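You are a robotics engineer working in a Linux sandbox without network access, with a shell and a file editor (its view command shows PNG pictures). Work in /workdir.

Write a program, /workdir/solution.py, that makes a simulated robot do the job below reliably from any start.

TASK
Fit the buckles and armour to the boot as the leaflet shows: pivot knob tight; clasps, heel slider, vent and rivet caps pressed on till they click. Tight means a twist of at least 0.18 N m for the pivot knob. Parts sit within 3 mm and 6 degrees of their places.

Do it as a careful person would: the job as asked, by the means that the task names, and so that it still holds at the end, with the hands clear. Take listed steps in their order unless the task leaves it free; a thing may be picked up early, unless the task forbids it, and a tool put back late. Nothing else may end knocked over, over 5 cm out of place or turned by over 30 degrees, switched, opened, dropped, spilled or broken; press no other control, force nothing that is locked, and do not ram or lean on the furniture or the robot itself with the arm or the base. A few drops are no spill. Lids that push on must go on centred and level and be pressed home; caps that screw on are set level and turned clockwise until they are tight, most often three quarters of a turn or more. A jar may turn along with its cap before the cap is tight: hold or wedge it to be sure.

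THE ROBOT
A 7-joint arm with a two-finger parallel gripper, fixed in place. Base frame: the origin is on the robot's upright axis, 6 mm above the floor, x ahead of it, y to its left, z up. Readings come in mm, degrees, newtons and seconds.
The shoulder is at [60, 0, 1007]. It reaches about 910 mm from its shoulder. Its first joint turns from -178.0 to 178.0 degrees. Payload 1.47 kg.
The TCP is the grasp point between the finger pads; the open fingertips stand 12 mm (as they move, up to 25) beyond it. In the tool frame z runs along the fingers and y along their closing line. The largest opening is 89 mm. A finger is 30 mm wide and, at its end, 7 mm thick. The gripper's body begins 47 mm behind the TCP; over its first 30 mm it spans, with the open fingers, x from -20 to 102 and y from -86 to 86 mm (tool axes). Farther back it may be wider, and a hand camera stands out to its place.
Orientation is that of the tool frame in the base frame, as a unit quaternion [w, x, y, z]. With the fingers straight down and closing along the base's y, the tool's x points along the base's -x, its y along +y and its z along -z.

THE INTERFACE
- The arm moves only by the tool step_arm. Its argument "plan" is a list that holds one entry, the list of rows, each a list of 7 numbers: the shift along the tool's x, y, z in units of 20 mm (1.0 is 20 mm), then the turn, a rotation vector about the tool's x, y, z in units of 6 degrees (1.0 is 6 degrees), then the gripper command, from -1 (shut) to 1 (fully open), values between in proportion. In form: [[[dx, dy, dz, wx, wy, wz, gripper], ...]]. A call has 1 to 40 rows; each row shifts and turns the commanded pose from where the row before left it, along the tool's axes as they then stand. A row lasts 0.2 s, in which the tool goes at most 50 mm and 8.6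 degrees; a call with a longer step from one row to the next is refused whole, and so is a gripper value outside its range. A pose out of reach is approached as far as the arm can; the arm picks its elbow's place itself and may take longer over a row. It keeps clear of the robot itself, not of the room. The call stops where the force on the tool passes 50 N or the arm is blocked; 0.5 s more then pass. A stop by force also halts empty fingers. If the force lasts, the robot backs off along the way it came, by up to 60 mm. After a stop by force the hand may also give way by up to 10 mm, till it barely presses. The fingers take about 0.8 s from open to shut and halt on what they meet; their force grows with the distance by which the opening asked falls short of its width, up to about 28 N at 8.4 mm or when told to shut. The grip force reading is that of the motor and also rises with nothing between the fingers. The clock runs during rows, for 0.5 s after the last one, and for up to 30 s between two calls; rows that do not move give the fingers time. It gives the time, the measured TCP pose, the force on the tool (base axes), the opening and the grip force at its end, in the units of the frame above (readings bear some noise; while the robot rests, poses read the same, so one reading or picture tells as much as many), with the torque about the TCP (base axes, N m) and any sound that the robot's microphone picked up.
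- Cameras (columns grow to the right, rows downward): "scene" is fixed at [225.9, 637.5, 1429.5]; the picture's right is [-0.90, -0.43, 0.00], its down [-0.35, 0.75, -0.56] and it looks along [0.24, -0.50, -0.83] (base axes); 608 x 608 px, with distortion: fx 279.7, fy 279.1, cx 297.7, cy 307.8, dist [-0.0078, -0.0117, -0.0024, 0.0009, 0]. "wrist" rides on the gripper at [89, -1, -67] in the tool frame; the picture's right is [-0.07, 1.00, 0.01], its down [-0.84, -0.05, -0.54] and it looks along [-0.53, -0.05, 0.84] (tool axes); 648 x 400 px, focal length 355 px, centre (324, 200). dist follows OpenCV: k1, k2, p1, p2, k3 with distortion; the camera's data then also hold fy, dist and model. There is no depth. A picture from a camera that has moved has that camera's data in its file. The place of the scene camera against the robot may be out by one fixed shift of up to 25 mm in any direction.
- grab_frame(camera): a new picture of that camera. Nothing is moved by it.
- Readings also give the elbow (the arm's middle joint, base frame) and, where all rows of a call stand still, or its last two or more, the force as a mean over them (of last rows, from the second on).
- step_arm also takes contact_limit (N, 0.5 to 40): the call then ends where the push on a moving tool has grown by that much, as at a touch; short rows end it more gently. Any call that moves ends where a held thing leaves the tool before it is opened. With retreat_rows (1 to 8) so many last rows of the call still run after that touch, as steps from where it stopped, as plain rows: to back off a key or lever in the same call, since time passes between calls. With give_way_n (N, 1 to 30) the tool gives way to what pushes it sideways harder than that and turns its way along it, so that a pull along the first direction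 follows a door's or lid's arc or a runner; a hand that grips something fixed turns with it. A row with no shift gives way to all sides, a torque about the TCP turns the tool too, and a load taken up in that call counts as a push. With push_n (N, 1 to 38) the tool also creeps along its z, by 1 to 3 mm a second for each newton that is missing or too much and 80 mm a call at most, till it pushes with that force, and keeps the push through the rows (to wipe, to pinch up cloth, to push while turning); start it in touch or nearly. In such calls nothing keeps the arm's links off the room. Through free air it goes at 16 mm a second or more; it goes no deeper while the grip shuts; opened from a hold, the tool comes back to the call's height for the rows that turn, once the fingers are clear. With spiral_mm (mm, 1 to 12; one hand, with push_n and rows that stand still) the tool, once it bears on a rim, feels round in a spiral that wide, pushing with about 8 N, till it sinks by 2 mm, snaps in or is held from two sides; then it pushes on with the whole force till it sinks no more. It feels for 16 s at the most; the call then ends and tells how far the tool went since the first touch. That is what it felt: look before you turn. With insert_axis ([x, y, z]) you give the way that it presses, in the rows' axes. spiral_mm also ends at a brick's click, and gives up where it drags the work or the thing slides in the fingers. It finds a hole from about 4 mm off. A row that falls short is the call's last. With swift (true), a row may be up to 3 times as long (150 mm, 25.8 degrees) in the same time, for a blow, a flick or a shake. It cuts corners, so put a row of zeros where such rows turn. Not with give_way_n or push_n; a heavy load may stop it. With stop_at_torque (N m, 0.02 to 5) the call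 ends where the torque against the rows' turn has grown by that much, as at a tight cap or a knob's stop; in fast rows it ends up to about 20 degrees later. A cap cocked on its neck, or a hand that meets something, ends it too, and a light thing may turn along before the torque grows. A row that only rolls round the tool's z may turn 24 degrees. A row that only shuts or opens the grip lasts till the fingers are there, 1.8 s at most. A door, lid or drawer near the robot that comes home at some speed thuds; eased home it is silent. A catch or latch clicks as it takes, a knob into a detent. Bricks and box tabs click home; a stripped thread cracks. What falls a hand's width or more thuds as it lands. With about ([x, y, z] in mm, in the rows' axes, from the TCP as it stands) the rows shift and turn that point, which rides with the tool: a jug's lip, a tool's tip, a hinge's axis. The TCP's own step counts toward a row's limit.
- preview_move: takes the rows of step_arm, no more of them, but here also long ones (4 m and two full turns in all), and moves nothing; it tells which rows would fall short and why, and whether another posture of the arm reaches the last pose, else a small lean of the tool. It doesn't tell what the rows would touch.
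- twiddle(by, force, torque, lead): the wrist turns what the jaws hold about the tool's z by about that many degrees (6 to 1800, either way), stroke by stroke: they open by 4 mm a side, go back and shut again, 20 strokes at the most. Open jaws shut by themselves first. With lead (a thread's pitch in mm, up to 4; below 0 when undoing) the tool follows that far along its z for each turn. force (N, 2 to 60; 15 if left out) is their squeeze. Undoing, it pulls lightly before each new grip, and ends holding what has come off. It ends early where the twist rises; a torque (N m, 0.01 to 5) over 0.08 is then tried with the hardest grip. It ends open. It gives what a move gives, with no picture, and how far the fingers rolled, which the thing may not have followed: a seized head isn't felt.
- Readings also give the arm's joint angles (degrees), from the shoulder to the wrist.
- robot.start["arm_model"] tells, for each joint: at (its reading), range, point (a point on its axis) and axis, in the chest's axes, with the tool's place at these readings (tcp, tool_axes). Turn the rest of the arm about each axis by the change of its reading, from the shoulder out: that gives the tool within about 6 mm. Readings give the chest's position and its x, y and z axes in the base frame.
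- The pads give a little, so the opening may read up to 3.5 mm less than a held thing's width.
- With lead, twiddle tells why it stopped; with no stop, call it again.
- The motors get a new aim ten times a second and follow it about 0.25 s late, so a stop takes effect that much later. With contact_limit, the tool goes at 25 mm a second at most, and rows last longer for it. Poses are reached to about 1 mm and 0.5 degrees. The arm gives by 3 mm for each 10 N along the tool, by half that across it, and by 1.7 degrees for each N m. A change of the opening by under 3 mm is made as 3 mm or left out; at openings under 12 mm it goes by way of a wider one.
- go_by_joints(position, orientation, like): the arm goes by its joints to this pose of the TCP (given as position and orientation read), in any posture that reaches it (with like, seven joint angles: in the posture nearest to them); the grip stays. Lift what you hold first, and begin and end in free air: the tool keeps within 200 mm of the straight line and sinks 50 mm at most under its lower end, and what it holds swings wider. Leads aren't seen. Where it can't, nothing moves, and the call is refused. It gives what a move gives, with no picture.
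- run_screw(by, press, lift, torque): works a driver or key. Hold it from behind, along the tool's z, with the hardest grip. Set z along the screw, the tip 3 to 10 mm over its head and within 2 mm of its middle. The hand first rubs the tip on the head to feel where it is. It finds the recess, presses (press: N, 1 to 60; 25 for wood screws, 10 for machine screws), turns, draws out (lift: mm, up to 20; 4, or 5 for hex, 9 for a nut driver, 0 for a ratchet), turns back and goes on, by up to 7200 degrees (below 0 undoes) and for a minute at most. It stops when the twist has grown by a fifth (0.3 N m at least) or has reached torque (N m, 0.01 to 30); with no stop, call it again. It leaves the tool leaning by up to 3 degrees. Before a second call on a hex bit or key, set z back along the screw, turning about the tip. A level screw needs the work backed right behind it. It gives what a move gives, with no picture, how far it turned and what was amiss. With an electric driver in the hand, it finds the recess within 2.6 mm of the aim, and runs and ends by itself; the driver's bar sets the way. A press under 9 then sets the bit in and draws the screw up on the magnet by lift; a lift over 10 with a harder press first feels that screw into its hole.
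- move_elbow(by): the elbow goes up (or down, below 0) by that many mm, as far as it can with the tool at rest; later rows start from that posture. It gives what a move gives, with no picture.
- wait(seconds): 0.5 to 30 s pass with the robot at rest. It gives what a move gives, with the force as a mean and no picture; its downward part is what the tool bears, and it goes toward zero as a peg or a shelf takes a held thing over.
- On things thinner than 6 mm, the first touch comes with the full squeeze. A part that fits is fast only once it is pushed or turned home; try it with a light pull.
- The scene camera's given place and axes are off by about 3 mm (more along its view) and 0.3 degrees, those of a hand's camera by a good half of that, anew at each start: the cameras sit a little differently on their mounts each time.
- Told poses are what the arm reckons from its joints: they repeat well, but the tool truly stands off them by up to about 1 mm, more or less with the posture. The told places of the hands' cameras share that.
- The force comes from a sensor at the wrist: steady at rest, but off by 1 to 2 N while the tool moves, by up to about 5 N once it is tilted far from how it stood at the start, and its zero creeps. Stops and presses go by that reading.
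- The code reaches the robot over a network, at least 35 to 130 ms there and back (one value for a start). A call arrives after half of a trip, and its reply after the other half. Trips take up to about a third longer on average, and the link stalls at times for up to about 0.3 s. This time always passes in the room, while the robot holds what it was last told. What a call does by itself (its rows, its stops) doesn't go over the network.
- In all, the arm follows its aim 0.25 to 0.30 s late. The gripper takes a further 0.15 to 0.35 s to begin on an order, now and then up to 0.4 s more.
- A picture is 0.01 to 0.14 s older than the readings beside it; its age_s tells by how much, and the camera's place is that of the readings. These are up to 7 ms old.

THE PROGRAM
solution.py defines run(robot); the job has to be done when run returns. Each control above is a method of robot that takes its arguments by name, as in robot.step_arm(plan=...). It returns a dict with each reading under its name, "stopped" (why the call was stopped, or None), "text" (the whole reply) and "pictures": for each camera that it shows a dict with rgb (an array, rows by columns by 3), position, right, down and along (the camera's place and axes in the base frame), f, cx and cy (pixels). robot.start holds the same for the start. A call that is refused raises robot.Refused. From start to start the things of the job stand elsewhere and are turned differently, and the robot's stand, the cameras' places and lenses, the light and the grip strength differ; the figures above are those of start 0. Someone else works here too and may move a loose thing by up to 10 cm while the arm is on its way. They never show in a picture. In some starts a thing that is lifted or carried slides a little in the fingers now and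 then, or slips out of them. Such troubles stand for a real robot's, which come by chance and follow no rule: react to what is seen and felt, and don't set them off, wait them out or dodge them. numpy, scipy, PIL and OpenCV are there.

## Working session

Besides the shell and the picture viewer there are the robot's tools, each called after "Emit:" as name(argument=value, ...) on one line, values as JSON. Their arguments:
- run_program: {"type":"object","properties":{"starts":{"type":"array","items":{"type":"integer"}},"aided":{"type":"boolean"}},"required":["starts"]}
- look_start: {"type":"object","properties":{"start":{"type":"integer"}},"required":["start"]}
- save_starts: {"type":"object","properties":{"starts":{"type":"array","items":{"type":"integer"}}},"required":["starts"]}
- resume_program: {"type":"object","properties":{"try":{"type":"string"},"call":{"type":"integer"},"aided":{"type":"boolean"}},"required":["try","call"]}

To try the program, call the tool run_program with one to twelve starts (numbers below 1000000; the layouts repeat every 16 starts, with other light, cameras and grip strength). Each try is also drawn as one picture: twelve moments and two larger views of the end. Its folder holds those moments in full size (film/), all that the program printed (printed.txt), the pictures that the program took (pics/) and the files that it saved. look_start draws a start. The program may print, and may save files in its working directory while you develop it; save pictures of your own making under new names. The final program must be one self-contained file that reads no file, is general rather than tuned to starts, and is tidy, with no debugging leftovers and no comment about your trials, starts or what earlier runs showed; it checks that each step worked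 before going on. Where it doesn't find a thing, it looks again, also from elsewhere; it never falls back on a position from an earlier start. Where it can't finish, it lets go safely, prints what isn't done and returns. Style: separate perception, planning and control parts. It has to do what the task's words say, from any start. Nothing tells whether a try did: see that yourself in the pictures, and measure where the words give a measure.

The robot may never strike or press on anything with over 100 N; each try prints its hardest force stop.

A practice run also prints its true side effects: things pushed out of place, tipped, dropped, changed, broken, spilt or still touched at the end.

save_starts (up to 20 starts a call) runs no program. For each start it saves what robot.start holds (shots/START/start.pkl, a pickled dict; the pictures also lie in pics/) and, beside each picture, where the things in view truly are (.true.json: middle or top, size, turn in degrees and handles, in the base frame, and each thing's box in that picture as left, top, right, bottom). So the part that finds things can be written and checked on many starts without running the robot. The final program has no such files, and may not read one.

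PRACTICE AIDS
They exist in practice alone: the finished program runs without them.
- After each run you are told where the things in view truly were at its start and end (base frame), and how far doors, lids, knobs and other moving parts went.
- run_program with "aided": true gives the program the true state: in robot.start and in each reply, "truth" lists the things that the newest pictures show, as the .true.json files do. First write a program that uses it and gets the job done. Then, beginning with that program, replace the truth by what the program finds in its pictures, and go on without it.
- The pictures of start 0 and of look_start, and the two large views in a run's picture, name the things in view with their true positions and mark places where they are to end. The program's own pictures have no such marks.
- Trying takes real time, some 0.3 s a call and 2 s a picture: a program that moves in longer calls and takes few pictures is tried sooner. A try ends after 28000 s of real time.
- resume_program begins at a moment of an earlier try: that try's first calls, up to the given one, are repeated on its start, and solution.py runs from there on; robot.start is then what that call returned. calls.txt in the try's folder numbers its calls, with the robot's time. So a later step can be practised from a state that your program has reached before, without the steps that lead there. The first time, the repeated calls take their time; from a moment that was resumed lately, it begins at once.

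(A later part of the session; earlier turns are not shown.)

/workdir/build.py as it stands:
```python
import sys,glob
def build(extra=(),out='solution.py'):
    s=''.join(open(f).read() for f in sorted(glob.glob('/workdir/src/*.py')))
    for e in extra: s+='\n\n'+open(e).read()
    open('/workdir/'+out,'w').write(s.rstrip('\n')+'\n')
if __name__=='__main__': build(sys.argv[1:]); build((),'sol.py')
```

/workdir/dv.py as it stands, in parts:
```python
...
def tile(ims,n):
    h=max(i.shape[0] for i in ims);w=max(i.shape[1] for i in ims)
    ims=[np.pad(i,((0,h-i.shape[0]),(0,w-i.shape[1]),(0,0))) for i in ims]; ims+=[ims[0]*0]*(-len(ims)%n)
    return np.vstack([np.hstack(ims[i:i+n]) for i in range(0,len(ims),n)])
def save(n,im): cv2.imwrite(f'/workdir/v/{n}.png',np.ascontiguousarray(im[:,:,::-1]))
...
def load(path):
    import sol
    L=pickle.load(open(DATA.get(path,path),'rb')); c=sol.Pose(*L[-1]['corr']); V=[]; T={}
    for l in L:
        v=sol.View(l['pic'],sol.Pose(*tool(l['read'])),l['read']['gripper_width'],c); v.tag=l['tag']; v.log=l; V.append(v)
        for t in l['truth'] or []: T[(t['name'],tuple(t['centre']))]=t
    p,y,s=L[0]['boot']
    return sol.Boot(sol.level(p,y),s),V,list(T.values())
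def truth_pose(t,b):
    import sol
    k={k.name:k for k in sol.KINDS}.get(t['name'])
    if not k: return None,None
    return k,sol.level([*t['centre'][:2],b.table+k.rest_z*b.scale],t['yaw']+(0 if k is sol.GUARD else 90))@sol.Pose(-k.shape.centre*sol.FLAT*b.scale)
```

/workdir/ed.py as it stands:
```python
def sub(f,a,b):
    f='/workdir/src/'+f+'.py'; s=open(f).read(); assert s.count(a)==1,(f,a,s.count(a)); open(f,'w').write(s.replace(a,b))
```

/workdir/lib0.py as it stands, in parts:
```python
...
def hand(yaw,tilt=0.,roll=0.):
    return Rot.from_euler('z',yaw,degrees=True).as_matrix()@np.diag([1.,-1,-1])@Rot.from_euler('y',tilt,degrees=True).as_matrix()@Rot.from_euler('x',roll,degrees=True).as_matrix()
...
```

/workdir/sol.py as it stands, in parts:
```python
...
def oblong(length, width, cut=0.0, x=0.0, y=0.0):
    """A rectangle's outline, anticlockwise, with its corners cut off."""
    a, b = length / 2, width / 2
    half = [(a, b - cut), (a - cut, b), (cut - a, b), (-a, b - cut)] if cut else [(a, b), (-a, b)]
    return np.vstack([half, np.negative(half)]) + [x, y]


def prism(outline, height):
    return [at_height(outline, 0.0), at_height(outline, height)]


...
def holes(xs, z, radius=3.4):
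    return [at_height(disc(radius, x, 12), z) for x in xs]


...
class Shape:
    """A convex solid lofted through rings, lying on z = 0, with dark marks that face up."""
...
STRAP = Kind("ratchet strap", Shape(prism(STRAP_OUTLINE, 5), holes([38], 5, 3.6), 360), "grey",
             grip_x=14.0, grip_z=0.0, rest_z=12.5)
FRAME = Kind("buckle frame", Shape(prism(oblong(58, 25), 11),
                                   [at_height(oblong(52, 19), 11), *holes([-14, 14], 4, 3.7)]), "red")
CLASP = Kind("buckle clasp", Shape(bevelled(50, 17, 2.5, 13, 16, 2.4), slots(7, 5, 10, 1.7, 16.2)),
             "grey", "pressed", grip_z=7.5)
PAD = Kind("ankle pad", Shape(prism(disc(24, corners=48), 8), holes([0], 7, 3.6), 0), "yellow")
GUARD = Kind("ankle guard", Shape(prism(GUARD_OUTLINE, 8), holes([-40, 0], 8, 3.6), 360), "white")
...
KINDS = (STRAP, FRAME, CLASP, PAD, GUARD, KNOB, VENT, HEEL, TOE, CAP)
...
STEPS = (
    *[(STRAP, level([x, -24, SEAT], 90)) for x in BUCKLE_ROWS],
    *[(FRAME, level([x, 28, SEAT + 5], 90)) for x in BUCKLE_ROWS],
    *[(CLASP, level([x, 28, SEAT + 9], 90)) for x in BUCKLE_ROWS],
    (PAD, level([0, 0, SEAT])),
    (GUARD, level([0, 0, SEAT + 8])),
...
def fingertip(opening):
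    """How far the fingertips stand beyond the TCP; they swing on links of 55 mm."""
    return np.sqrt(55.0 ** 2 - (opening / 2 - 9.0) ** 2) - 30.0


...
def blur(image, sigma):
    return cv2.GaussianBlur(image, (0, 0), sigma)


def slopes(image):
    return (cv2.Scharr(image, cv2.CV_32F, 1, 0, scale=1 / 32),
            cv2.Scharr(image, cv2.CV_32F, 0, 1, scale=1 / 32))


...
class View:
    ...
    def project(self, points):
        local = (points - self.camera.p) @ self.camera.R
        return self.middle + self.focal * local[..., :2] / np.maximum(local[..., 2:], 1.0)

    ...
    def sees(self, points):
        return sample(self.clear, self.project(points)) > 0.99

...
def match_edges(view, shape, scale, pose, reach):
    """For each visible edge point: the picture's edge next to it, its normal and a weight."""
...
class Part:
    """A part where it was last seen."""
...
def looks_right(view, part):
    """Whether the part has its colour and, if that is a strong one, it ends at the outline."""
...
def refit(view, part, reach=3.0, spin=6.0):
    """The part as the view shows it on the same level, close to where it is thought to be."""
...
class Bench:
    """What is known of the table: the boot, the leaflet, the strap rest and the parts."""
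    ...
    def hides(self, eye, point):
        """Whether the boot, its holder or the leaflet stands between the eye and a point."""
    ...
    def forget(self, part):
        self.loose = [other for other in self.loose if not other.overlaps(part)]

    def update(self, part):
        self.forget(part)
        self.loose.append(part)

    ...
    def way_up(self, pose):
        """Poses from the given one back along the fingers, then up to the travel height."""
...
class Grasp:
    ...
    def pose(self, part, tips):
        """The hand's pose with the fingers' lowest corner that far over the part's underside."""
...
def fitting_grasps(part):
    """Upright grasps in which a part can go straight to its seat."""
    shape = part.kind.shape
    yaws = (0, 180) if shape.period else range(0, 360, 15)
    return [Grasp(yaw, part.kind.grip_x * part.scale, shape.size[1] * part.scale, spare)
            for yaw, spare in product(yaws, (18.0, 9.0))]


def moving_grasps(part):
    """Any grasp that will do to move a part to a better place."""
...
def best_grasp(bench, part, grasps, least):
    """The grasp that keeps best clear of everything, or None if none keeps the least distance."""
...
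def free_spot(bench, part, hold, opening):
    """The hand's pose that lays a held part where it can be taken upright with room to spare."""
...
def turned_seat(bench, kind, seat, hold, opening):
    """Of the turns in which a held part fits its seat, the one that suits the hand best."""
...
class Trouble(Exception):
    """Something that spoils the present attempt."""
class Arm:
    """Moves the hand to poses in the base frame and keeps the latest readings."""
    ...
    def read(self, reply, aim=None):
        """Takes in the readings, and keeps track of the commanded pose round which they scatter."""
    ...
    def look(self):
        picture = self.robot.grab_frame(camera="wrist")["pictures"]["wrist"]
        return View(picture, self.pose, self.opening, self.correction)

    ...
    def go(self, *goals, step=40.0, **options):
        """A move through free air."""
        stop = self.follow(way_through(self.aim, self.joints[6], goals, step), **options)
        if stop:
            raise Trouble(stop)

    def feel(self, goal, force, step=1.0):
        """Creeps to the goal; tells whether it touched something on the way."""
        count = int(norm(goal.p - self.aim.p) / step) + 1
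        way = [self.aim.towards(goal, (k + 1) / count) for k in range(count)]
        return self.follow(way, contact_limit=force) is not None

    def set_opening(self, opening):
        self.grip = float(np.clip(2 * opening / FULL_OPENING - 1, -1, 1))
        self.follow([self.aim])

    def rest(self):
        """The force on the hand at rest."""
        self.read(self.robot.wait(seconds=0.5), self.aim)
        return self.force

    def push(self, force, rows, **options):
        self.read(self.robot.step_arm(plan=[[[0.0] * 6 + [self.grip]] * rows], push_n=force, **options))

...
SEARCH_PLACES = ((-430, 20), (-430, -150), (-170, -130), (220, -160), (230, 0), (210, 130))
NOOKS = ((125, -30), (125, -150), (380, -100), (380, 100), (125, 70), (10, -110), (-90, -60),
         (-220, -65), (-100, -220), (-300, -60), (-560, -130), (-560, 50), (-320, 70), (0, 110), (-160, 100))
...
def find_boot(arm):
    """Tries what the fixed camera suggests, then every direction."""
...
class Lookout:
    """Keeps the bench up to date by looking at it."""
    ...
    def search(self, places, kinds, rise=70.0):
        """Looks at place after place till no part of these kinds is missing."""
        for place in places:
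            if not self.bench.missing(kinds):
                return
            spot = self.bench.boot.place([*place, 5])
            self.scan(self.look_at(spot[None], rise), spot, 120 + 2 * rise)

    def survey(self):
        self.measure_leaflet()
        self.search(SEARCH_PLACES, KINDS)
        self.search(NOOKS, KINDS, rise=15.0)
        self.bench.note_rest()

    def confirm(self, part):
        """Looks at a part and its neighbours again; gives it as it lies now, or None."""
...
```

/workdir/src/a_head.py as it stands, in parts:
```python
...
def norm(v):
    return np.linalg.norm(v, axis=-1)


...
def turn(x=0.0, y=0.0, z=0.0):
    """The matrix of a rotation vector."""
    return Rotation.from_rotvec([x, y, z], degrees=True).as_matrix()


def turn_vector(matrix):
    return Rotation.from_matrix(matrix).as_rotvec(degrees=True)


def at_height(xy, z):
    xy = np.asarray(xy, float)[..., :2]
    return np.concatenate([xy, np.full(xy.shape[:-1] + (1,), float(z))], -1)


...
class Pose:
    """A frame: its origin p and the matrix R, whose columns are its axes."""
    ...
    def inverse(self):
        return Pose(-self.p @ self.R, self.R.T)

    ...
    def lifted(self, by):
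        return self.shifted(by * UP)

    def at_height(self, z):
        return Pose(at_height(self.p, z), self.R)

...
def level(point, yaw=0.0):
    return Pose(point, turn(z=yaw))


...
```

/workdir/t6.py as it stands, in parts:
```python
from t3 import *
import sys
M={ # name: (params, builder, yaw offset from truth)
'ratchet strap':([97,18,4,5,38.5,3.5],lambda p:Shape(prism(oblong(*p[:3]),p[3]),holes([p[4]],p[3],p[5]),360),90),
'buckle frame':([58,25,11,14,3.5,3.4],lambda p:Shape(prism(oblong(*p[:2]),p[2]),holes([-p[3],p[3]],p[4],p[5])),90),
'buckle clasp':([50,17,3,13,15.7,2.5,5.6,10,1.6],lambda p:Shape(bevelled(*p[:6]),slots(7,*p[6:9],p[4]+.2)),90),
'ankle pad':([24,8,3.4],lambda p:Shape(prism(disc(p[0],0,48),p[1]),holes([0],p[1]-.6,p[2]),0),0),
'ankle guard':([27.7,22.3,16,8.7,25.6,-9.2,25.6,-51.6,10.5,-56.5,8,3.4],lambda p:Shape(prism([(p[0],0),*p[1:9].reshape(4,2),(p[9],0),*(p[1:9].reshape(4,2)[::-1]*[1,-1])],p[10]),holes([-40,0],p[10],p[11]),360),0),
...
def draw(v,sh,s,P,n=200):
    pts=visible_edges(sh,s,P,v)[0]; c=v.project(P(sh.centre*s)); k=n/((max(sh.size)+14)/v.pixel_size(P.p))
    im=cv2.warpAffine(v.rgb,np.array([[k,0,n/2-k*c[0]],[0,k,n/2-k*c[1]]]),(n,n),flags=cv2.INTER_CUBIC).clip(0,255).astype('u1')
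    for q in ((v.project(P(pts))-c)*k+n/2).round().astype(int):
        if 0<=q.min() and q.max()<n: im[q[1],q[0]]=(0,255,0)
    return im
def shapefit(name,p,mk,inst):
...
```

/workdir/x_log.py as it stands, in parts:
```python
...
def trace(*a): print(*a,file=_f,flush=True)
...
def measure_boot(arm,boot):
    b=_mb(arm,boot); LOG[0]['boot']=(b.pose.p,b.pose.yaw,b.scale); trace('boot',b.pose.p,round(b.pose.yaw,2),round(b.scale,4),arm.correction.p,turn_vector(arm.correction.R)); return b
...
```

Emit:
run_program(starts=[0,11,15,5], aided=true)

```text
start 0: the program ran to its end; ended at 141 s after 79 calls; force stops 0; side effects: none; picture: runs/009_start0/film.png
truly, at the start (base frame, mm): ratchet strap middle [82.0, 511.0, 748.0], turned -14.0 degrees; buckle frame middle [691.0, -10.0, 740.0], turned -32.0 degrees; ratchet strap middle [132.0, 499.0, 748.0], turned -14.0 degrees; buckle frame middle [238.0, 607.0, 740.0], turned -50.0 degrees; ratchet strap middle [181.0, 486.0, 748.0], turned -14.0 degrees; buckle frame middle [278.0, 544.0, 740.0], turned -45.0 degrees; ankle pad middle [602.0, 40.0, 738.0], turned -40.0 degrees; ankle guard middle [628.0, 128.0, 739.0], turned -54.0 degrees; toe slider middle [165.0, 642.0, 740.0], turned -23.0 degrees; buckle clasp middle [199.0, 412.0, 742.0], turned -47.0 degrees; buckle clasp middle [294.0, 412.0, 742.0], turned -20.0 degrees; buckle clasp middle [707.0, 139.0, 742.0], turned -55.0 degrees; pivot knob middle [591.0, -80.0, 741.0], turned -60.0 degrees; heel slider middle [742.0, 314.0, 741.0], turned -71.0 degrees; air vent middle [378.0, 228.0, 740.0], turned -76.0 degrees; rivet cap middle [572.0, -5.0, 740.0], turned -45.0 degrees
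truly, at the end (base frame, mm): ratchet strap middle [82.0, 511.0, 748.0], turned -14.0 degrees; buckle frame middle [691.0, -10.0, 740.0], turned -32.0 degrees; ratchet strap middle [132.0, 499.0, 748.0], turned -14.0 degrees; buckle frame middle [238.0, 607.0, 740.0], turned -50.0 degrees; ratchet strap middle [181.0, 486.0, 748.0], turned -14.0 degrees; buckle frame middle [278.0, 544.0, 740.0], turned -45.0 degrees; ankle pad middle [602.0, 40.0, 738.0], turned -40.0 degrees; ankle guard middle [628.0, 128.0, 739.0], turned -54.0 degrees; toe slider middle [165.0, 642.0, 740.0], turned -23.0 degrees; buckle clasp middle [199.0, 412.0, 742.0], turned -47.0 degrees; buckle clasp middle [294.0, 412.0, 742.0], turned -20.0 degrees; buckle clasp middle [707.0, 139.0, 742.0], turned -55.0 degrees; pivot knob middle [591.0, -80.0, 741.0], turned -60.0 degrees; heel slider middle [742.0, 314.0, 741.0], turned -71.0 degrees; air vent middle [378.0, 228.0, 740.0], turned -76.0 degrees; rivet cap middle [846.0, 207.0, 740.0], turned -81.0 degrees
22 2301 [] 17

start 11: the program ran to its end; ended at 181 s after 103 calls; force stops 0; side effects: none; picture: runs/009_start11/film.png
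truly, at the start (base frame, mm): ratchet strap middle [108.0, 518.0, 760.0], turned -37.0 degrees; buckle frame middle [206.0, 626.0, 751.0], turned -41.0 degrees; ratchet strap middle [150.0, 487.0, 760.0], turned -37.0 degrees; buckle frame middle [258.0, 592.0, 751.0], turned -64.0 degrees; ratchet strap middle [191.0, 456.0, 760.0], turned -37.0 degrees; buckle frame middle [292.0, 524.0, 751.0], turned -44.0 degrees; ankle pad middle [553.0, -21.0, 750.0], turned -27.0 degrees; ankle guard middle [635.0, 32.0, 750.0], turned -56.0 degrees; toe slider middle [702.0, -117.0, 751.0], turned -57.0 degrees; buckle clasp middle [236.0, 368.0, 754.0], turned -54.0 degrees; buckle clasp middle [333.0, 375.0, 754.0], turned -73.0 degrees; buckle clasp middle [423.0, 156.0, 754.0], turned -65.0 degrees; pivot knob middle [661.0, -48.0, 753.0], turned -61.0 degrees; heel slider middle [736.0, 164.0, 753.0], turned -78.0 degrees; air vent middle [638.0, 122.0, 752.0], turned -57.0 degrees; rivet cap middle [616.0, -96.0, 752.0], turned -63.0 degrees
truly, at the end (base frame, mm): ratchet strap middle [108.0, 518.0, 760.0], turned -37.0 degrees; buckle frame middle [206.0, 626.0, 751.0], turned -41.0 degrees; ratchet strap middle [150.0, 487.0, 760.0], turned -37.0 degrees; buckle frame middle [258.0, 592.0, 751.0], turned -64.0 degrees; ratchet strap middle [191.0, 456.0, 760.0], turned -37.0 degrees; buckle frame middle [292.0, 524.0, 751.0], turned -44.0 degrees; ankle pad middle [553.0, -21.0, 750.0], turned -27.0 degrees; ankle guard middle [635.0, 32.0, 750.0], turned -56.0 degrees; toe slider middle [702.0, -117.0, 751.0], turned -57.0 degrees; buckle clasp middle [236.0, 368.0, 754.0], turned -54.0 degrees; buckle clasp middle [333.0, 375.0, 754.0], turned -73.0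 degrees; buckle clasp middle [423.0, 156.0, 754.0], turned -65.0 degrees; pivot knob middle [661.0, -48.0, 753.0], turned -61.0 degrees; heel slider middle [736.0, 164.0, 753.0], turned -78.0 degrees; air vent middle [638.0, 122.0, 752.0], turned -57.0 degrees; rivet cap middle [616.0, -96.0, 752.0], turned -63.0 degrees
34 2580 [] 19

start 15: the program ran to its end; ended at 155 s after 101 calls; force stops 0; side effects: none; picture: runs/009_start15/film.png
truly, at the start (base frame, mm): ratchet strap middle [119.0, 479.0, 750.0], turned -39.0 degrees; buckle frame middle [203.0, 621.0, 741.0], turned -53.0 degrees; ratchet strap middle [156.0, 449.0, 750.0], turned -39.0 degrees; buckle frame middle [256.0, 602.0, 741.0], turned -65.0 degrees; ratchet strap middle [194.0, 418.0, 750.0], turned -39.0 degrees; buckle frame middle [271.0, 550.0, 741.0], turned -46.0 degrees; ankle pad middle [523.0, 11.0, 740.0], turned -59.0 degrees; ankle guard middle [695.0, 45.0, 740.0], turned 25.0 degrees; toe slider middle [605.0, 66.0, 741.0], turned -92.0 degrees; buckle clasp middle [302.0, 379.0, 743.0], turned -63.0 degrees; buckle clasp middle [679.0, 188.0, 743.0], turned -52.0 degrees; buckle clasp middle [342.0, 349.0, 743.0], turned 124.0 degrees; pivot knob middle [572.0, -14.0, 742.0], turned -61.0 degrees; heel slider middle [409.0, 312.0, 742.0], turned 117.0 degrees; air vent middle [592.0, -106.0, 742.0], turned -180.0 degrees; strap rest middle [157.0, 449.0, 742.0], turned -39.0 degrees
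truly, at the end (base frame, mm): ratchet strap middle [119.0, 479.0, 750.0], turned -39.0 degrees; buckle frame middle [203.0, 621.0, 741.0], turned -53.0 degrees; ratchet strap middle [156.0, 449.0, 750.0], turned -39.0 degrees; buckle frame middle [256.0, 602.0, 741.0], turned -65.0 degrees; ratchet strap middle [194.0, 418.0, 750.0], turned -39.0 degrees; buckle frame middle [271.0, 550.0, 741.0], turned -46.0 degrees; ankle pad middle [523.0, 11.0, 740.0], turned -59.0 degrees; ankle guard middle [695.0, 45.0, 740.0], turned 25.0 degrees; toe slider middle [605.0, 66.0, 741.0], turned -92.0 degrees; buckle clasp middle [302.0, 379.0, 743.0], turned -63.0 degrees; buckle clasp middle [679.0, 188.0, 743.0], turned -52.0 degrees; buckle clasp middle [342.0, 349.0, 743.0], turned 124.0 degrees; pivot knob middle [572.0, -14.0, 742.0], turned -61.0 degrees; heel slider middle [409.0, 312.0, 742.0], turned 117.0 degrees; air vent middle [592.0, -106.0, 742.0], turned -180.0 degrees; rivet cap middle [750.0, 104.0, 741.0], turned -5.0 degrees
33 2220 [] 20

start 5: the program ran to its end; ended at 138 s after 79 calls; force stops 0; side effects: none; picture: runs/009_start5/film.png
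truly, at the start (base frame, mm): ratchet strap middle [58.0, 617.0, 765.0], turned -29.0 degrees; buckle frame middle [260.0, 710.0, 755.0], turned -52.0 degrees; ratchet strap middle [101.0, 593.0, 765.0], turned -29.0 degrees; buckle frame middle [245.0, 487.0, 755.0], turned -85.0 degrees; ratchet strap middle [144.0, 570.0, 765.0], turned -29.0 degrees; buckle frame middle [752.0, 156.0, 755.0], turned 131.0 degrees; ankle pad middle [640.0, 74.0, 754.0], turned -18.0 degrees; ankle guard middle [577.0, 176.0, 754.0], turned -9.0 degrees; toe slider middle [759.0, 49.0, 755.0], turned -40.0 degrees; buckle clasp middle [323.0, 426.0, 758.0], turned -39.0 degrees; buckle clasp middle [358.0, 365.0, 758.0], turned -48.0 degrees; buckle clasp middle [437.0, 326.0, 758.0], turned -42.0 degrees; pivot knob middle [591.0, -2.0, 757.0], turned -30.0 degrees; heel slider middle [670.0, 206.0, 757.0], turned -16.0 degrees; air vent middle [653.0, 3.0, 756.0], turned 144.0 degrees; rivet cap middle [880.0, 220.0, 756.0], turned -17.0 degrees
truly, at the end (base frame, mm): buckle frame middle [260.0, 710.0, 755.0], turned -52.0 degrees; ratchet strap middle [101.0, 593.0, 765.0], turned -29.0 degrees; buckle frame middle [245.0, 487.0, 755.0], turned -85.0 degrees; ratchet strap middle [144.0, 570.0, 765.0], turned -29.0 degrees; buckle frame middle [752.0, 156.0, 755.0], turned 131.0 degrees; ankle pad middle [640.0, 74.0, 754.0], turned -18.0 degrees; ankle guard middle [577.0, 176.0, 754.0], turned -9.0 degrees; toe slider middle [759.0, 49.0, 755.0], turned -40.0 degrees; buckle clasp middle [323.0, 426.0, 758.0], turned -39.0 degrees; buckle clasp middle [358.0, 365.0, 758.0], turned -48.0 degrees; buckle clasp middle [437.0, 326.0, 758.0], turned -42.0 degrees;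 pivot knob middle [591.0, -2.0, 757.0], turned -30.0 degrees; heel slider middle [670.0, 206.0, 757.0], turned -16.0 degrees; air vent middle [653.0, 3.0, 756.0], turned 144.0 degrees; rivet cap middle [880.0, 220.0, 756.0], turned -17.0 degrees
22 2583 [] 20
```

```bash
cd /workdir && for s in 0 11 15 5; do echo == $s; grep -v '^#' runs/009_start$s/trace.txt | sed 's/array//'; done; grep '^#' runs/009_start11/trace.txt | grep -v pic | cut -c1-150 | sed -n '14,36p'
```

```text
== 0
boot [536.2  304.85 734.23] -46.31 0.9679 [-2.56 -1.21  2.64] [-0.11  0.07  0.11]
ratchet strap 0.82 [-477.76 -192.32   15.  ] (0.7, ([-0.17,  0.78,  0.  ]))
ratchet strap 0.81 [-433.18 -163.69   15.  ] (0.71, ([-0.29, -0.24,  0.  ]))
ratchet strap 0.78 [-388.41 -136.57   15.  ] (0.77, ([0.38, 0.18, 0.  ]))
buckle frame 0.6 [ 344.87 -109.35    5.5 ] (0.66, ([ 0.53, -1.21,  0.  ]))
buckle frame 0.52 [-363.95  -22.17    5.5 ] (0.51, ([-0.03, -0.81,  0.  ]))
buckle frame 0.52 [-437.97   -7.45    5.5 ] (0.63, ([-0.63,  0.73,  0.  ]))
buckle clasp 0.67 [-319.56 -175.94    8.  ] (0.59, ([-0.66,  0.28,  0.  ]))
buckle clasp 0.66 [-252.44 -104.65    8.  ] (0.52, ([-1.14,  0.73,  0.  ]))
buckle clasp 0.63 [245.56   8.77   8.  ] (0.5, ([ 0.27, -0.16,  0.  ]))
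ankle pad 0.78 [ 243.64 -140.32    4.  ] (0.68, ([ 0.45, -1.03,  0.  ]))
ankle guard 0.96 [197.43 -58.79   4.  ] (0.96, ([0.45, 0.18, 0.  ]))
pivot knob 0.89 [ 326.01 -234.88    7.  ] (0.97, ([0.43, 0.31, 0.  ]))
air vent 0.71 [ -56.1  -173.15    6.15] (0.8, ([ 0.1 , -0.42,  0.  ]))
heel slider 0.71 [139.35 158.62   6.85] (0.81, ([ 0.98, -0.02,  0.  ]))
toe slider 0.91 [-517.    -37.11    5.5 ] (0.96, ([-0.99,  0.4 ,  0.  ]))
rivet cap 0.92 [ 256.64 -194.53    5.65] (0.95, ([0.3 , 0.18, 0.  ]))
rivet cap 0.77 [292.83 160.88   5.65] (0.97, ([ 0.92, -0.56,  0.  ]))
== 11
boot [573.94 248.09 744.65] -49.87 1.0837 [ 0.7  -1.06 -1.07] [ 0.11  0.11 -0.12]
ratchet strap 0.62 [-422.13 -156.73   15.  ] (0.6, ([ 0.22, -0.56,  0.  ]))
ratchet strap 0.61 [-373.16 -145.45   15.  ] (0.6, ([-0.98,  0.61,  0.  ]))
ratchet strap 0.61 [-468.16 -167.49   15.  ] (0.58, ([-0.12,  0.11,  0.  ]))
buckle frame 0.57 [-430.27  -17.89    5.5 ] (0.48, ([0.26, 0.54, 0.  ]))
buckle frame 0.51 [-362.08  -34.18    5.5 ] (0.48, ([-0.69,  0.06,  0.  ]))
buckle frame 0.48 [-486.64  -34.18    5.5 ] (0.53, ([ 0.76, -0.07,  0.  ]))
buckle clasp 0.61 [ -23.8  -161.21    8.  ] (0.46, ([-0.36,  1.32,  0.  ]))
buckle clasp 0.56 [-285.19 -167.05    8.  ] (0.6, ([0.16, 0.05, 0.  ]))
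buckle clasp 0.54 [-234.39  -93.45    8.  ] (0.47, ([ 0.68, -1.4 ,  0.  ]))
ankle pad 0.84 [ 177.61 -174.05    4.  ] (0.9, ([-0.1 , -0.48,  0.  ]))
ankle guard 0.56 [189.65 -85.33   4.  ] (0.6, ([0.15, 0.23, 0.  ]))
pivot knob 0.7 [ 261.66 -114.54    7.  ] (0.68, ([-0.38, -0.11,  0.  ]))
air vent 0.7 [127.66 -28.75   6.15] (0.71, ([-0.46, -0.32,  0.  ]))
heel slider 0.69 [156.18  63.86   6.85] (0.69, ([0.95, 0.12, 0.  ]))
toe slider 0.67 [ 334.94 -127.13    5.5 ] (0.65, ([-0.03,  0.19,  0.  ]))
rivet cap 0.86 [283.76  -3.77   5.65] (0.84, ([ 0.86, -0.47,  0.  ]))
rivet cap 0.82 [ 268.47 -174.03    5.65] (0.88, ([-0.04, -0.43,  0.  ]))
== 15
boot [544.64 291.25 734.94] -48.85 0.9414 [-1.56  1.16  0.87] [-0.27  0.02  0.01]
ratchet strap 0.77 [-447.62 -209.26   15.  ] (0.62, ([-0.2 ,  0.11,  0.  ]))
ratchet strap 0.72 [-396.8  -200.27   15.  ] (0.64, ([-0.13,  0.2 ,  0.  ]))
ratchet strap 0.72 [-346.19 -191.75   15.  ] (0.7, ([ 0.23, -0.16,  0.  ]))
buckle frame 0.62 [-398.72  -38.25    5.5 ] None
buckle frame 0.57 [-502.28  -42.87    5.5 ] None
buckle frame 0.46 [-452.83  -14.02    5.5 ] (0.35, ([ 1.73, -0.53,  0.  ]))
buckle clasp 0.67 [-239.97 -133.11    8.  ] (0.6, ([-0.71,  1.96,  0.  ]))
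buckle clasp 0.65 [-186.97 -122.68    8.  ] (0.6, ([-1.05,  2.01,  0.  ]))
buckle clasp 0.59 [176.65  35.64   8.  ] (0.54, ([-1.32,  1.83,  0.  ]))
ankle pad 0.51 [ 208.99 -212.02    4.  ] (0.44, ([-0.6 , -0.66,  0.  ]))
ankle guard 0.86 [301.13 -51.8    4.  ] (0.88, ([0.33, 0.21, 0.  ]))
pivot knob 0.92 [ 262.14 -191.49    7.  ] (0.9, ([-0.1 , -0.46,  0.  ]))
air vent 0.72 [ 350.07 -239.41    6.15] (0.76, ([-0.3 , -0.54,  0.  ]))
heel slider 0.77 [-111.82  -94.59    6.85] (0.76, ([0.16, 0.36, 0.  ]))
toe slider 0.94 [ 221.73 -108.98    5.5 ] (0.92, ([-0.1 , -0.11,  0.  ]))
rivet cap 0.96 [262.68 117.17   5.65] (0.95, ([-0.12,  0.05,  0.  ]))
rivet cap 0.95 [291.54  32.97   5.65] (0.95, ([0.33, 0.14, 0.  ]))
== 5
boot [540.99 344.73 750.29] -44.04 1.0288 [ 1.51 -0.47 -1.1 ] [0.02 0.03 0.1 ]
ratchet strap 0.88 [-520.97 -136.65   15.  ] (0.59, ([0.17, 0.48, 0.  ]))
ratchet strap 0.86 [-475.13 -123.87   15.  ] (0.63, ([0.06, 0.16, 0.  ]))
ratchet strap 0.81 [-429.11 -111.14   15.  ] (0.64, ([ 0.03, -0.04,  0.  ]))
buckle frame 0.75 [-303.48 -100.84    5.5 ] (0.63, ([ 0.08, -0.01,  0.  ]))
buckle frame 0.69 [274.58  11.4    5.5 ] (0.66, ([ 0.25, -0.76,  0.  ]))
buckle frame 0.58 [-443.72   65.05    5.5 ] (0.71, ([-0.48,  0.25,  0.  ]))
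buckle clasp 0.75 [-206.88  -90.72    8.  ] (0.7, ([-0.22, -0.46,  0.  ]))
buckle clasp 0.72 [-141.26 -108.73    8.  ] (0.7, ([-0.38, -0.19,  0.  ]))
buckle clasp 0.66 [-60.15 -83.22   8.  ] (0.72, ([ 0.1 , -0.31,  0.  ]))
ankle pad 0.83 [ 251.43 -121.48    4.  ] (0.82, ([0.31, 0.01, 0.  ]))
ankle guard 0.89 [138.16 -93.81   4.  ] (0.84, ([0.44, 0.4 , 0.  ]))
pivot knob 0.97 [ 268.77 -207.44    7.  ] (0.98, ([-0.14, -0.33,  0.  ]))
air vent 0.71 [ 307.7  -162.65    6.15] (0.76, ([ 0.37, -0.57,  0.  ]))
heel slider 0.73 [182.9   -8.84   6.85] (0.76, ([ 0.18, -0.54,  0.  ]))
toe slider 0.9 [351.36 -58.46   5.5 ] (0.92, ([-0.29,  0.03,  0.  ]))
rivet cap 0.98 [-394.47   13.96    5.65] (0.97, ([-0.12, -0.05,  0.  ]))
rivet cap 0.8 [320.39 142.05   5.65] (0.93, ([-0.05, -0.06,  0.  ]))
#28 measure_leaflet/go 16  [439.2, 374.4, 1050.1] F [0.1, -0.1, 0.1] w 88.8 0.0 [22, -14, 23, 135, 15, 19, -11] 
#30 measure_leaflet/go 3  [383.0, 441.5, 1050.6] F [-0.1, -0.1, 0.2] w 88.8 0.0 [26, -12, 28, 132, 14, 19, -10] 
#32 measure_leaflet/go 3  [326.6, 508.1, 1050.2] F [-0.1, -0.1, 0.2] w 88.8 0.0 [28, -6, 34, 127, 9, 19, -7] 
#34 look_at/go 4  [263.8, 554.3, 1029.6] F [0.3, -0.3, 0.1] w 88.8 0.1 [32, 6, 39, 109, -6, 42, 5] 
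#36 look_at/go 4  [142.7, 470.5, 1029.6] F [0.1, -0.1, 0.3] w 88.8 0.0 [37, -16, 40, 124, 14, 53, -10] 
#38 look_at/go 7  [352.7, 306.1, 1029.1] F [-0.1, -0.1, 0.1] w 88.8 0.1 [21, -18, 22, 126, 9, 63, -7] 
#40 look_at/go 11  [565.5, -40.3, 1028.6] F [0.3, 0.2, 0.3] w 88.8 0.1 [-6, -6, 2, 119, 0, 51, 0] 
#42 look_at/go 4  [665.7, 54.3, 1029.3] F [0.3, 0.1, 0.3] w 88.8 0.0 [-1, 8, 6, 106, -1, 42, 1] 
#44 look_at/go 4  [761.3, 152.1, 1030.8] F [0.5, 0.2, 0.1] w 88.8 0.0 [6, 31, 9, 72, -6, 52, 3] 
#46 look_at/go 5  [602.1, 118.1, 974.6] F [0.2, -0.2, 0.1] w 88.8 0.0 [3, 5, 10, 115, -2, 44, 1] 
#48 look_at/go 4  [501.4, 38.7, 973.9] F [0.1, 0.2, 0.0] w 88.8 0.0 [0, -16, 5, 138, 2, 42, -2] 
#50 look_at/go 7  [691.9, -122.2, 973.8] F [0.2, 0.3, 0.0] w 88.8 0.0 [-9, 18, -2, 102, 1, 36, 0] 
#52 look_at/go 5  [822.8, 4.0, 974.3] F [0.2, 0.4, 0.2] w 88.8 0.2 [-1, 38, 2, 75, -2, 35, 1] 
#54 look_at/go 7  [655.9, 176.1, 973.7] F [0.3, 0.1, 0.2] w 88.8 0.2 [8, 14, 9, 108, -4, 35, 2] 
#56 look_at/go 6  [456.6, 151.8, 974.2] F [0.2, -0.1, 0.1] w 88.8 0.1 [11, -20, 10, 141, 5, 43, -4] 
#58 look_at/go 3  [432.0, 261.8, 974.5] F [0.0, 0.2, 0.2] w 88.8 0.1 [18, -14, 17, 135, 6, 42, -4] 
#60 look_at/go 12  [377.5, 319.8, 974.1] F [0.1, -0.2, 0.0] w 88.8 0.1 [32, -11, 4, 132, 29, 52, -82] 
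#62 look_at/go 12  [317.4, 175.2, 973.7] F [0.2, -0.2, 0.2] w 88.8 0.1 [13, -41, 19, 151, 15, 61, -12] 
#64 look_at/go 7  [295.4, 425.2, 974.1] F [0.1, -0.4, 0.1] w 88.8 0.1 [21, -10, 39, 129, 9, 43, -6] 
#66 look_at/go 7  [70.8, 554.5, 974.9] F [0.1, -0.3, 0.2] w 88.8 0.1 [34, 2, 55, 123, -3, 31, 2] 
#68 look_at/go 5  [207.7, 683.2, 974.7] F [-0.2, -0.2, 0.3] w 88.8 0.1 [48, 34, 39, 85, -29, 46, 17] 
#70 look_at/go 7  [141.8, 451.0, 959.6] F [0.0, 0.1, -0.1] w 88.8 0.0 [30, -18, 47, 136, 21, 42, -16] 
#72 look_at/go 2  [182.0, 419.6, 959.6] F [0.1, -0.2, 0.0] w 88.8 0.1 [30, -22, 42, 140, 22, 43, -17] 
```

```bash
cd /workdir && cat > t11.py <<'E'
from t6 import *
ims=[]
for st in (15,11,0):
  b,V,T=load(f'runs/009_start{st}/log.pkl'); V=V[-17:]
  for j,k in ((0,STRAP),(3,FRAME),(4,FRAME),(5,FRAME),(6,CLASP),(9,PAD),(10,GUARD)):
    v=V[j]; P=min([truth_pose(t,b)[1] for t in T if t['name']==k.name],key=lambda P:norm(v.project(P.p)-[324,140]))
    p=max([refit(v,Part(k,P@level([0,0,0],f),b.scale)) for f in (0,180)],key=lambda p:p.score); print(st,k.name,round(p.score,2),looks_right(v,p),p.pose.p-P.p); ims.append(draw(v,k.shape,b.scale,p.pose,270))
save('a',tile(ims,7))
E
python3 t11.py
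```

```text
15 ratchet strap 0.62 True [-0.17  0.04  0.  ]
15 buckle frame 0.26 True [-0.35  0.5   0.  ]
15 buckle frame 0.34 True [-0.1   0.12  0.  ]
15 buckle frame 0.35 True [-0.06  1.03  0.  ]
15 buckle clasp 0.62 True [-1.06  1.87  0.  ]
15 ankle pad 0.44 True [0.21 0.12 0.  ]
15 ankle guard 0.89 True [-0.21  0.9   0.  ]
11 ratchet strap 0.6 True [-0.55  0.79  0.  ]
11 buckle frame 0.48 True [0.83 0.61 0.  ]
11 buckle frame 0.48 True [0.02 0.25 0.  ]
11 buckle frame 0.53 True [0.45 1.32 0.  ]
11 buckle clasp 0.59 True [ 0.94 -0.75  0.  ]
11 ankle pad 0.9 True [ 0.71 -0.1   0.  ]
11 ankle guard 0.6 True [ 0.87 -0.4   0.  ]
0 ratchet strap 0.7 True [0.01 0.43 0.  ]
0 buckle frame 0.66 True [-0.22 -0.85  0.  ]
0 buckle frame 0.51 True [-0.68 -0.05  0.  ]
0 buckle frame 0.63 True [-0.47  0.13  0.  ]
0 buckle clasp 0.59 True [-0.31 -0.79  0.  ]
0 ankle pad 0.72 True [-0.67 -0.53  0.  ]
0 ankle guard 0.96 True [-0.54 -0.49  0.  ]
```

View /workdir/v/a.png

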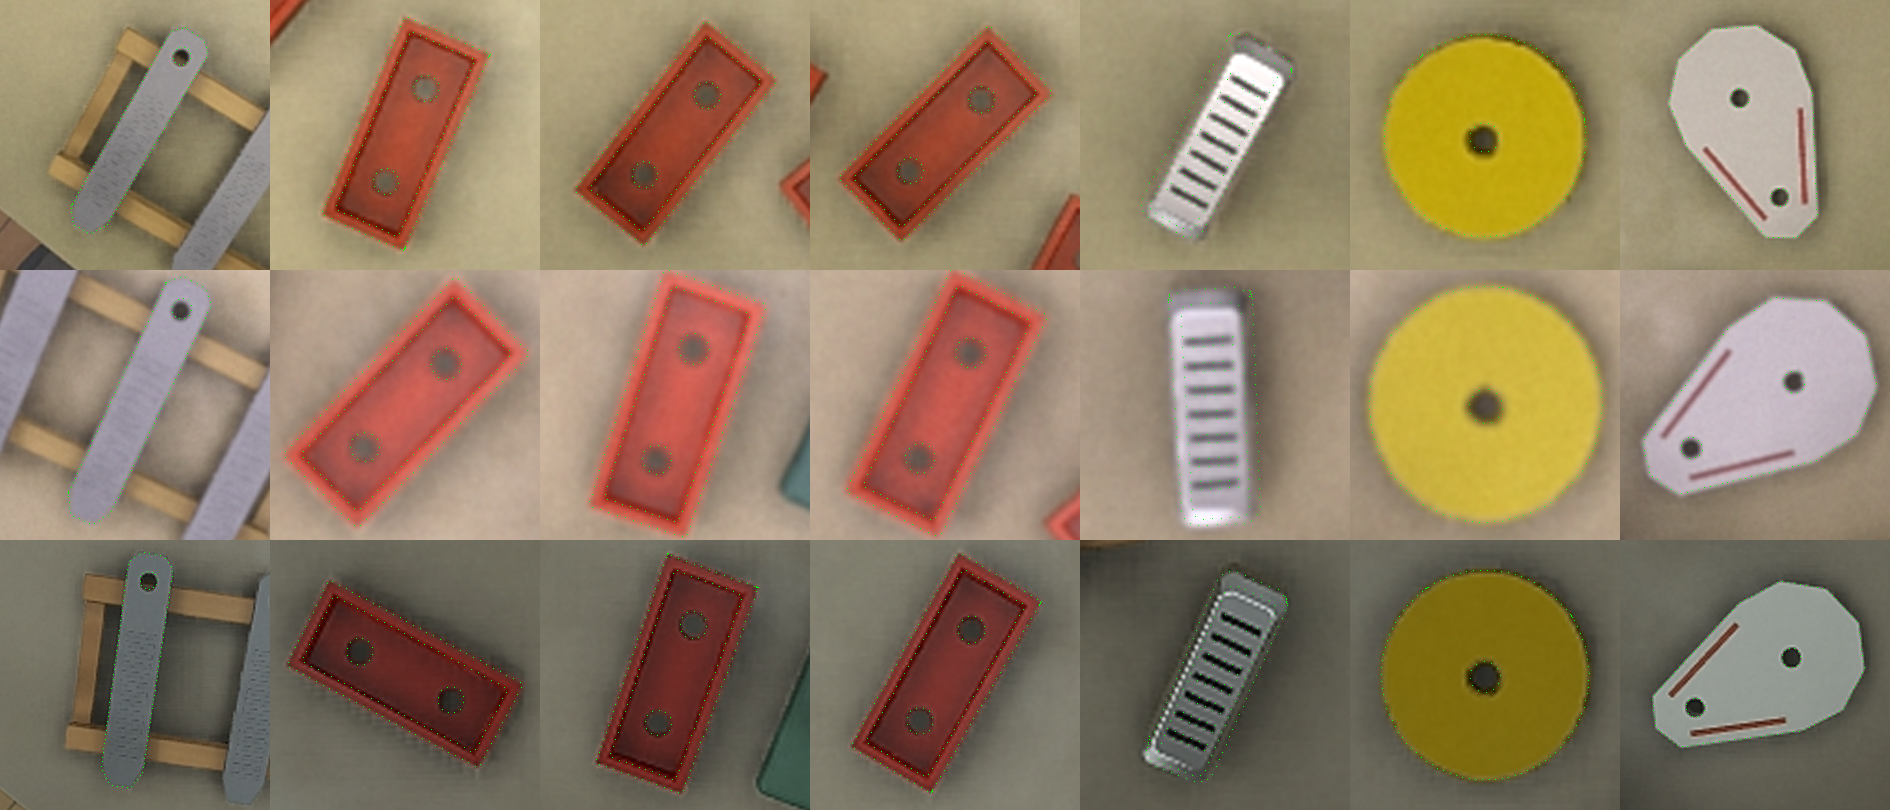

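```bash
cd /workdir && python3 - <<'E'
from ed import sub
sub('c3_parts','''    """The colour contrast across edges; a mark counts only where it is the darker side."""''','''    """The contrast across edges; a mark's brightness counts only where it is the darker side."""''')
sub('c3_parts','''    colour = np.sqrt(grey ** 2 + 2 * ((slope - grey[..., None]) ** 2).sum(-1))
    return np.where(mark, np.maximum(grey, 0), colour)''','''    colour = 1.4 * norm(slope - grey[..., None])
    return np.hypot(np.where(mark, np.maximum(grey, 0), grey), colour)''')
sub('c1_view','''        if sigma not in self._gradients:
            self._gradients[sigma] = slopes(blur(self.tone, sigma))''','''        """The colours' slopes against the brightness around."""
        if sigma not in self._gradients:
            around = blur(self.rgb, 3.0) + 20.0
            self._gradients[sigma] = [slope / around for slope in slopes(blur(self.rgb, sigma))]''')
E
python3 build.py; python3 t11.py
```

```text
15 ratchet strap 0.65 True [-0.19  0.02  0.  ]
15 buckle frame 0.33 True [-0.39  0.46  0.  ]
15 buckle frame 0.34 True [-0.07  0.11  0.  ]
15 buckle frame 0.3 True [-0.28  0.92  0.  ]
15 buckle clasp 0.61 True [-1.05  1.85  0.  ]
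15 ankle pad 0.46 True [0.04 0.16 0.  ]
15 ankle guard 0.89 True [-0.2   0.91  0.  ]
11 ratchet strap 0.61 True [-0.57  0.76  0.  ]
11 buckle frame 0.34 True [0.68 0.56 0.  ]
11 buckle frame 0.34 True [-0.01  0.36  0.  ]
11 buckle frame 0.39 True [0.42 1.39 0.  ]
11 buckle clasp 0.59 True [ 0.94 -0.76  0.  ]
11 ankle pad 0.79 True [ 0.75 -0.11  0.  ]
11 ankle guard 0.7 True [ 0.82 -0.35  0.  ]
0 ratchet strap 0.68 True [0.01 0.45 0.  ]
0 buckle frame 0.57 True [-0.27 -0.82  0.  ]
0 buckle frame 0.53 True [-0.78 -0.09  0.  ]
0 buckle frame 0.55 True [-0.44  0.17  0.  ]
0 buckle clasp 0.66 True [-0.05 -1.05  0.  ]
0 ankle pad 0.68 True [-0.72 -0.55  0.  ]
0 ankle guard 0.95 True [-0.53 -0.5   0.  ]
```

```bash
cd /workdir && cat >> t6.py <<'E'
def groups(v,p):
    pts,found,n,w,mark=match_edges(v,p.kind.shape,p.scale,p.pose,1.5); miss=((v.project(p.pose(pts))-found)*n).sum(1); z=(pts[:,2]/p.scale).round(1)
    return ' '.join('[%s z%g n%d w%.2f m%.2f+-%.2f]'%('M' if m else 'E',h,g.sum(),w[g].mean(),miss[g].mean(),miss[g].std()) for m in (0,1) for h in np.unique(z) for g in [(mark==m)&(z==h)] if g.sum()>5)
E
sed -i 's/p.pose.p-P.p); ims/groups(v,p)); ims/' t11.py; python3 t11.py
```

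```text
15 ratchet strap 0.65 True [E z5 n108 w0.91 m0.01+-0.33] [M z5 n12 w0.65 m0.82+-0.86]
15 buckle frame 0.33 True [E z11 n82 w0.97 m0.20+-0.13] [M z4 n24 w0.96 m1.05+-0.33] [M z11 n72 w0.03 m-1.74+-0.04]
15 buckle frame 0.34 True [E z11 n82 w0.98 m0.24+-0.10] [M z4 n24 w0.96 m1.18+-0.34] [M z11 n72 w0.13 m-1.70+-0.12]
15 buckle frame 0.3 True [E z11 n82 w0.97 m0.14+-0.12] [M z4 n24 w0.92 m1.36+-0.16] [M z11 n72 w0.12 m-1.58+-0.68]
15 buckle clasp 0.61 True [E z13 n64 w0.57 m0.84+-0.80] [E z16 n56 w0.51 m-0.24+-1.20] [M z16.2 n70 w0.89 m-0.33+-0.08]
15 ankle pad 0.46 True [E z8 n96 w0.99 m0.55+-0.38] [M z7 n12 w0.99 m1.18+-0.66]
15 ankle guard 0.89 True [E z8 n106 w0.95 m-0.20+-0.13] [M z8 n24 w0.98 m0.42+-0.09]
11 ratchet strap 0.61 True [E z5 n108 w0.86 m0.01+-0.32] [M z5 n12 w0.65 m0.84+-0.88]
11 buckle frame 0.34 True [E z11 n82 w0.95 m0.13+-0.20] [M z4 n24 w0.93 m1.33+-0.21] [M z11 n72 w0.26 m-1.58+-0.51]
11 buckle frame 0.34 True [E z11 n82 w0.96 m0.15+-0.16] [M z4 n24 w0.93 m1.25+-0.33] [M z11 n72 w0.22 m-1.69+-0.11]
11 buckle frame 0.39 True [E z11 n82 w0.96 m0.12+-0.25] [M z4 n24 w0.85 m1.19+-0.43] [M z11 n72 w0.39 m-1.23+-1.07]
11 buckle clasp 0.59 True [E z13 n64 w0.60 m0.59+-0.92] [E z16 n56 w0.57 m-0.01+-1.04] [M z16.2 n70 w0.86 m-0.45+-0.29]
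11 ankle pad 0.79 True [E z8 n96 w0.96 m0.29+-0.14] [M z7 n12 w0.97 m0.71+-0.36]
11 ankle guard 0.7 True [E z8 n106 w0.94 m-0.41+-0.17] [M z8 n24 w0.97 m0.86+-0.37]
0 ratchet strap 0.68 True [E z5 n108 w0.88 m0.13+-0.36] [M z5 n12 w0.65 m0.50+-1.02]
0 buckle frame 0.57 True [E z11 n82 w0.98 m-0.00+-0.13] [M z4 n24 w0.96 m1.24+-0.28] [M z11 n72 w0.70 m-0.99+-0.86]
0 buckle frame 0.53 True [E z11 n82 w0.98 m0.02+-0.18] [M z4 n24 w0.97 m1.13+-0.26] [M z11 n72 w0.47 m-1.27+-0.65]
0 buckle frame 0.55 True [E z11 n82 w0.98 m0.02+-0.15] [M z4 n24 w0.96 m1.30+-0.20] [M z11 n72 w0.62 m-1.17+-0.67]
0 buckle clasp 0.66 True [E z13 n64 w0.55 m0.73+-0.91] [E z16 n56 w0.61 m0.14+-1.03] [M z16.2 n70 w0.97 m-0.19+-0.07]
0 ankle pad 0.68 True [E z8 n96 w0.99 m0.33+-0.13] [M z7 n12 w0.99 m0.99+-0.27]
0 ankle guard 0.95 True [E z8 n106 w0.97 m-0.15+-0.14] [M z8 n24 w0.99 m0.21+-0.12]
```

```bash
cd /workdir && cat > t12.py <<'E'
from t6 import *
import sys,glob
M['buckle frame']=([58,25,11,14,2,3.2,54,21],lambda p:Shape(prism(oblong(*p[:2]),p[2]),[at_height(oblong(*p[6:8]),p[2]),*holes([-p[3],p[3]],p[4],p[5])]),90)
M['buckle clasp']=([50,17,2.5,13,16,2.4,5,10,1.7],M['buckle clasp'][1],90)
D=[load(f) for f in sorted(glob.glob('runs/009*/log.pkl'))]
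for name in sys.argv[1:]:
  k=[k for k in KINDS if name in k.name][0]; inst=[]
  for b,V,T in D:
    for t in [t for t in T if t['name']==k.name]:
      P=truth_pose(t,b)[1]; W=sorted([v for v in V if v.sees(P(k.shape.corners)).all() and not Bench(b).hides(v.camera.p,P.p)],key=lambda v:norm(v.camera.p-P.p))[:8]
      W=[v for v in W if max(refit(v,Part(k,P@level([0,0,0],f),b.scale)).score for f in (0,180))>.3][::2]
      p=max([refit(W[0],Part(k,P@level([0,0,0],f),b.scale)) for f in (0,180)],key=lambda p:p.score)
      inst.append([W,b.scale,p.pose])
  shapefit(k.name,M[k.name][0],M[k.name][1],inst)
E
sed -i 's/^from t3 import \*/from dv import *\nfrom sol import */' t6.py
export OMP_NUM_THREADS=1; (timeout 550 python3 t12.py frame pad vent cap knob & timeout 550 python3 t12.py clasp toe heel strap; wait)
```

```text
(no output)
```

```bash
cd /workdir && sed -i 's/not Bench(b).hides/not B.hides/; s/^  for b,V,T in D:/  for b,V,T in D:\n    B=Bench(b)/' t12.py && sed -i 's/for t in \[t for t in T if t\[.name.\]==k.name\]:/for t in list({tuple(np.round(np.array(t["centre"])\/8)):t for t in T if t["name"]==k.name}.values())[:2]:/' t12.py && export OMP_NUM_THREADS=1 && (timeout 200 python3 -u t12.py frame pad vent cap knob & timeout 200 python3 -u t12.py clasp toe heel strap; wait)
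```

```text
buckle frame [57.75 24.63 10.62 14.    2.87  2.7  53.   20.25] 0.61
buckle clasp [50.37 16.63  3.25 12.   16.25  2.28  5.    9.    2.2 ] 0.59
ankle pad [23.75  7.75  3.15] 0.78
toe slider [72.   27.25  7.13 10.88 20.    3.27] 0.83
heel slider [45.01 29.75  5.    9.25 14.2   3.5 ] 0.71
ratchet strap [96.89 18.12  4.75  4.14 37.38  3.25] 0.8
```

```bash
cd /workdir && python3 - <<'E'
from ed import sub
sub('b_shapes','[at_height(oblong(52, 19), 11), *holes([-14, 14], 4, 3.7)]','[at_height(oblong(53, 20.2), 11), *holes([-14, 14], 3, 3.0)]')
sub('b_shapes','holes([0], 7, 3.6)','holes([0], 7.4, 3.3)')
sub('b_shapes','holes([38], 5, 3.6)','holes([37.5], 5, 3.3)')
E
cat > src/e3_job.py <<'E'
# ======================================================================================
# Control: the job
# ======================================================================================


class Fitter:
    """Fetches the parts one by one and fits them to the boot."""

    def __init__(self, arm, bench):
        self.arm, self.bench = arm, bench
        self.lookout = Lookout(arm, bench)

    def rise(self):
        self.arm.go(*self.bench.way_up(self.arm.aim))

    def locate(self, kind):
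        """A loose part of this kind, just seen."""
        for _ in range(6):
            if not self.bench.known(kind):
                self.lookout.search(SEARCH_PLACES + NOOKS, [kind])
            known = self.bench.known(kind)
            if not known:
                break
            part = self.lookout.confirm(known[0])
            if part:
                return part
        raise Trouble("it was not found")

    def take(self, part, grasp):
        """Grips a part; gives its pose in the hand."""
        arm, kind = self.arm, part.kind
        tips = kind.grip_z * part.scale
        way = self.bench.way_up(grasp.pose(part, tips))
        arm.set_opening(grasp.opening)
        arm.go(*way[:0:-1])
        part = refit(arm.look(), part)
        trace('near', part.score, part.pose.p, part.pose.yaw)
        arm.go(grasp.pose(part, tips) @ Pose([0, 0, -22]))
        arm.go(grasp.pose(part, tips + 2), step=4.0, contact_limit=4.0)
        if kind is not STRAP:
            touched = arm.feel(grasp.pose(part, -3), 2.0)
            trace('touch', touched, arm.pose.p[2] - fingertip(arm.opening) - self.bench.boot.table)
        arm.go(grasp.pose(part, tips))
        arm.set_opening(0)
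        view = arm.look()
        part = refit(view, part, reach=1.5, spin=2)
        hold = arm.pose.inverse() @ part.pose
        trace('held', part.score, hold.p, turn_vector(hold.R @ turn(x=180)), arm.opening - grasp.width)
        self.bench.forget(part)
        self.rise()
        return hold

    def fit(self, kind, place):
        arm, bench = self.arm, self.bench
        part = self.locate(kind)
        grasp = best_grasp(bench, part, fitting_grasps(part), 4.0)
        if not grasp:
            grasp = best_grasp(bench, part, moving_grasps(part), 2.0)
            trace('move', grasp)
            hold = self.take(part, grasp)
            spot = free_spot(bench, part, hold, grasp.opening)
            arm.go(*bench.way_up(spot)[::-1], spot.lifted(5))
            arm.feel(spot.lifted(-2), 3.0)
            bench.update(replace(part, pose=spot @ hold))
            arm.set_opening(grasp.opening)
            self.rise()
            part = self.lookout.confirm(bench.loose[-1])
            grasp = best_grasp(bench, part, fitting_grasps(part), 4.0)
        hold = self.take(part, grasp)
        seat = turned_seat(bench, kind, bench.seat(place), hold, grasp.width + 8)
        goal = seat @ hold.inverse()
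        arm.go(goal.at_height(bench.travel_height), goal.lifted(32))
        arm.look()
        arm.go(goal.lifted(28))
        arm.feel(goal.lifted(-3), 3.0)
        trace('seat', goal.inverse()(arm.pose.p), arm.rest())
        if kind.fastening == "pressed" or (kind.fastening == "laid" and arm.pose.p[2] - goal.p[2] > 2):
            arm.push(36 if kind.fastening == "pressed" else 10, 3, spiral_mm=3)
            trace('press', goal.inverse()(arm.pose.p), arm.rest())
        if kind.fastening == "screwed":
            arm.read(arm.robot.twiddle(by=1800, force=20, torque=0.26, lead=1.0))
            trace('screw', goal.inverse()(arm.pose.p), arm.rest())
        arm.look()
        arm.set_opening(grasp.width + 8)
        arm.go(arm.aim.lifted(45))
        arm.look()
        for t in TRUTH['now']:
            if t['name'] == kind.name and norm(t['centre'] - seat.p) < 25:
                trace('truth', seat.inverse()(t['centre']) - kind.shape.centre * part.scale, t['yaw'] - seat.yaw)
        self.rise()
        bench.fitted.append(Part(kind, seat, part.scale))


def run(robot):
    arm = Arm(robot)
    bench = Bench(measure_boot(arm, find_boot(arm)))
    fitter = Fitter(arm, bench)
    fitter.lookout.survey()
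    for kind, place in STEPS:
        trace('=====', kind.name)
        fitter.fit(kind, place)
E
echo 'run=logged(run)' > x3.py; python3 build.py x_log.py x3.py
```

```text
(no output)
```

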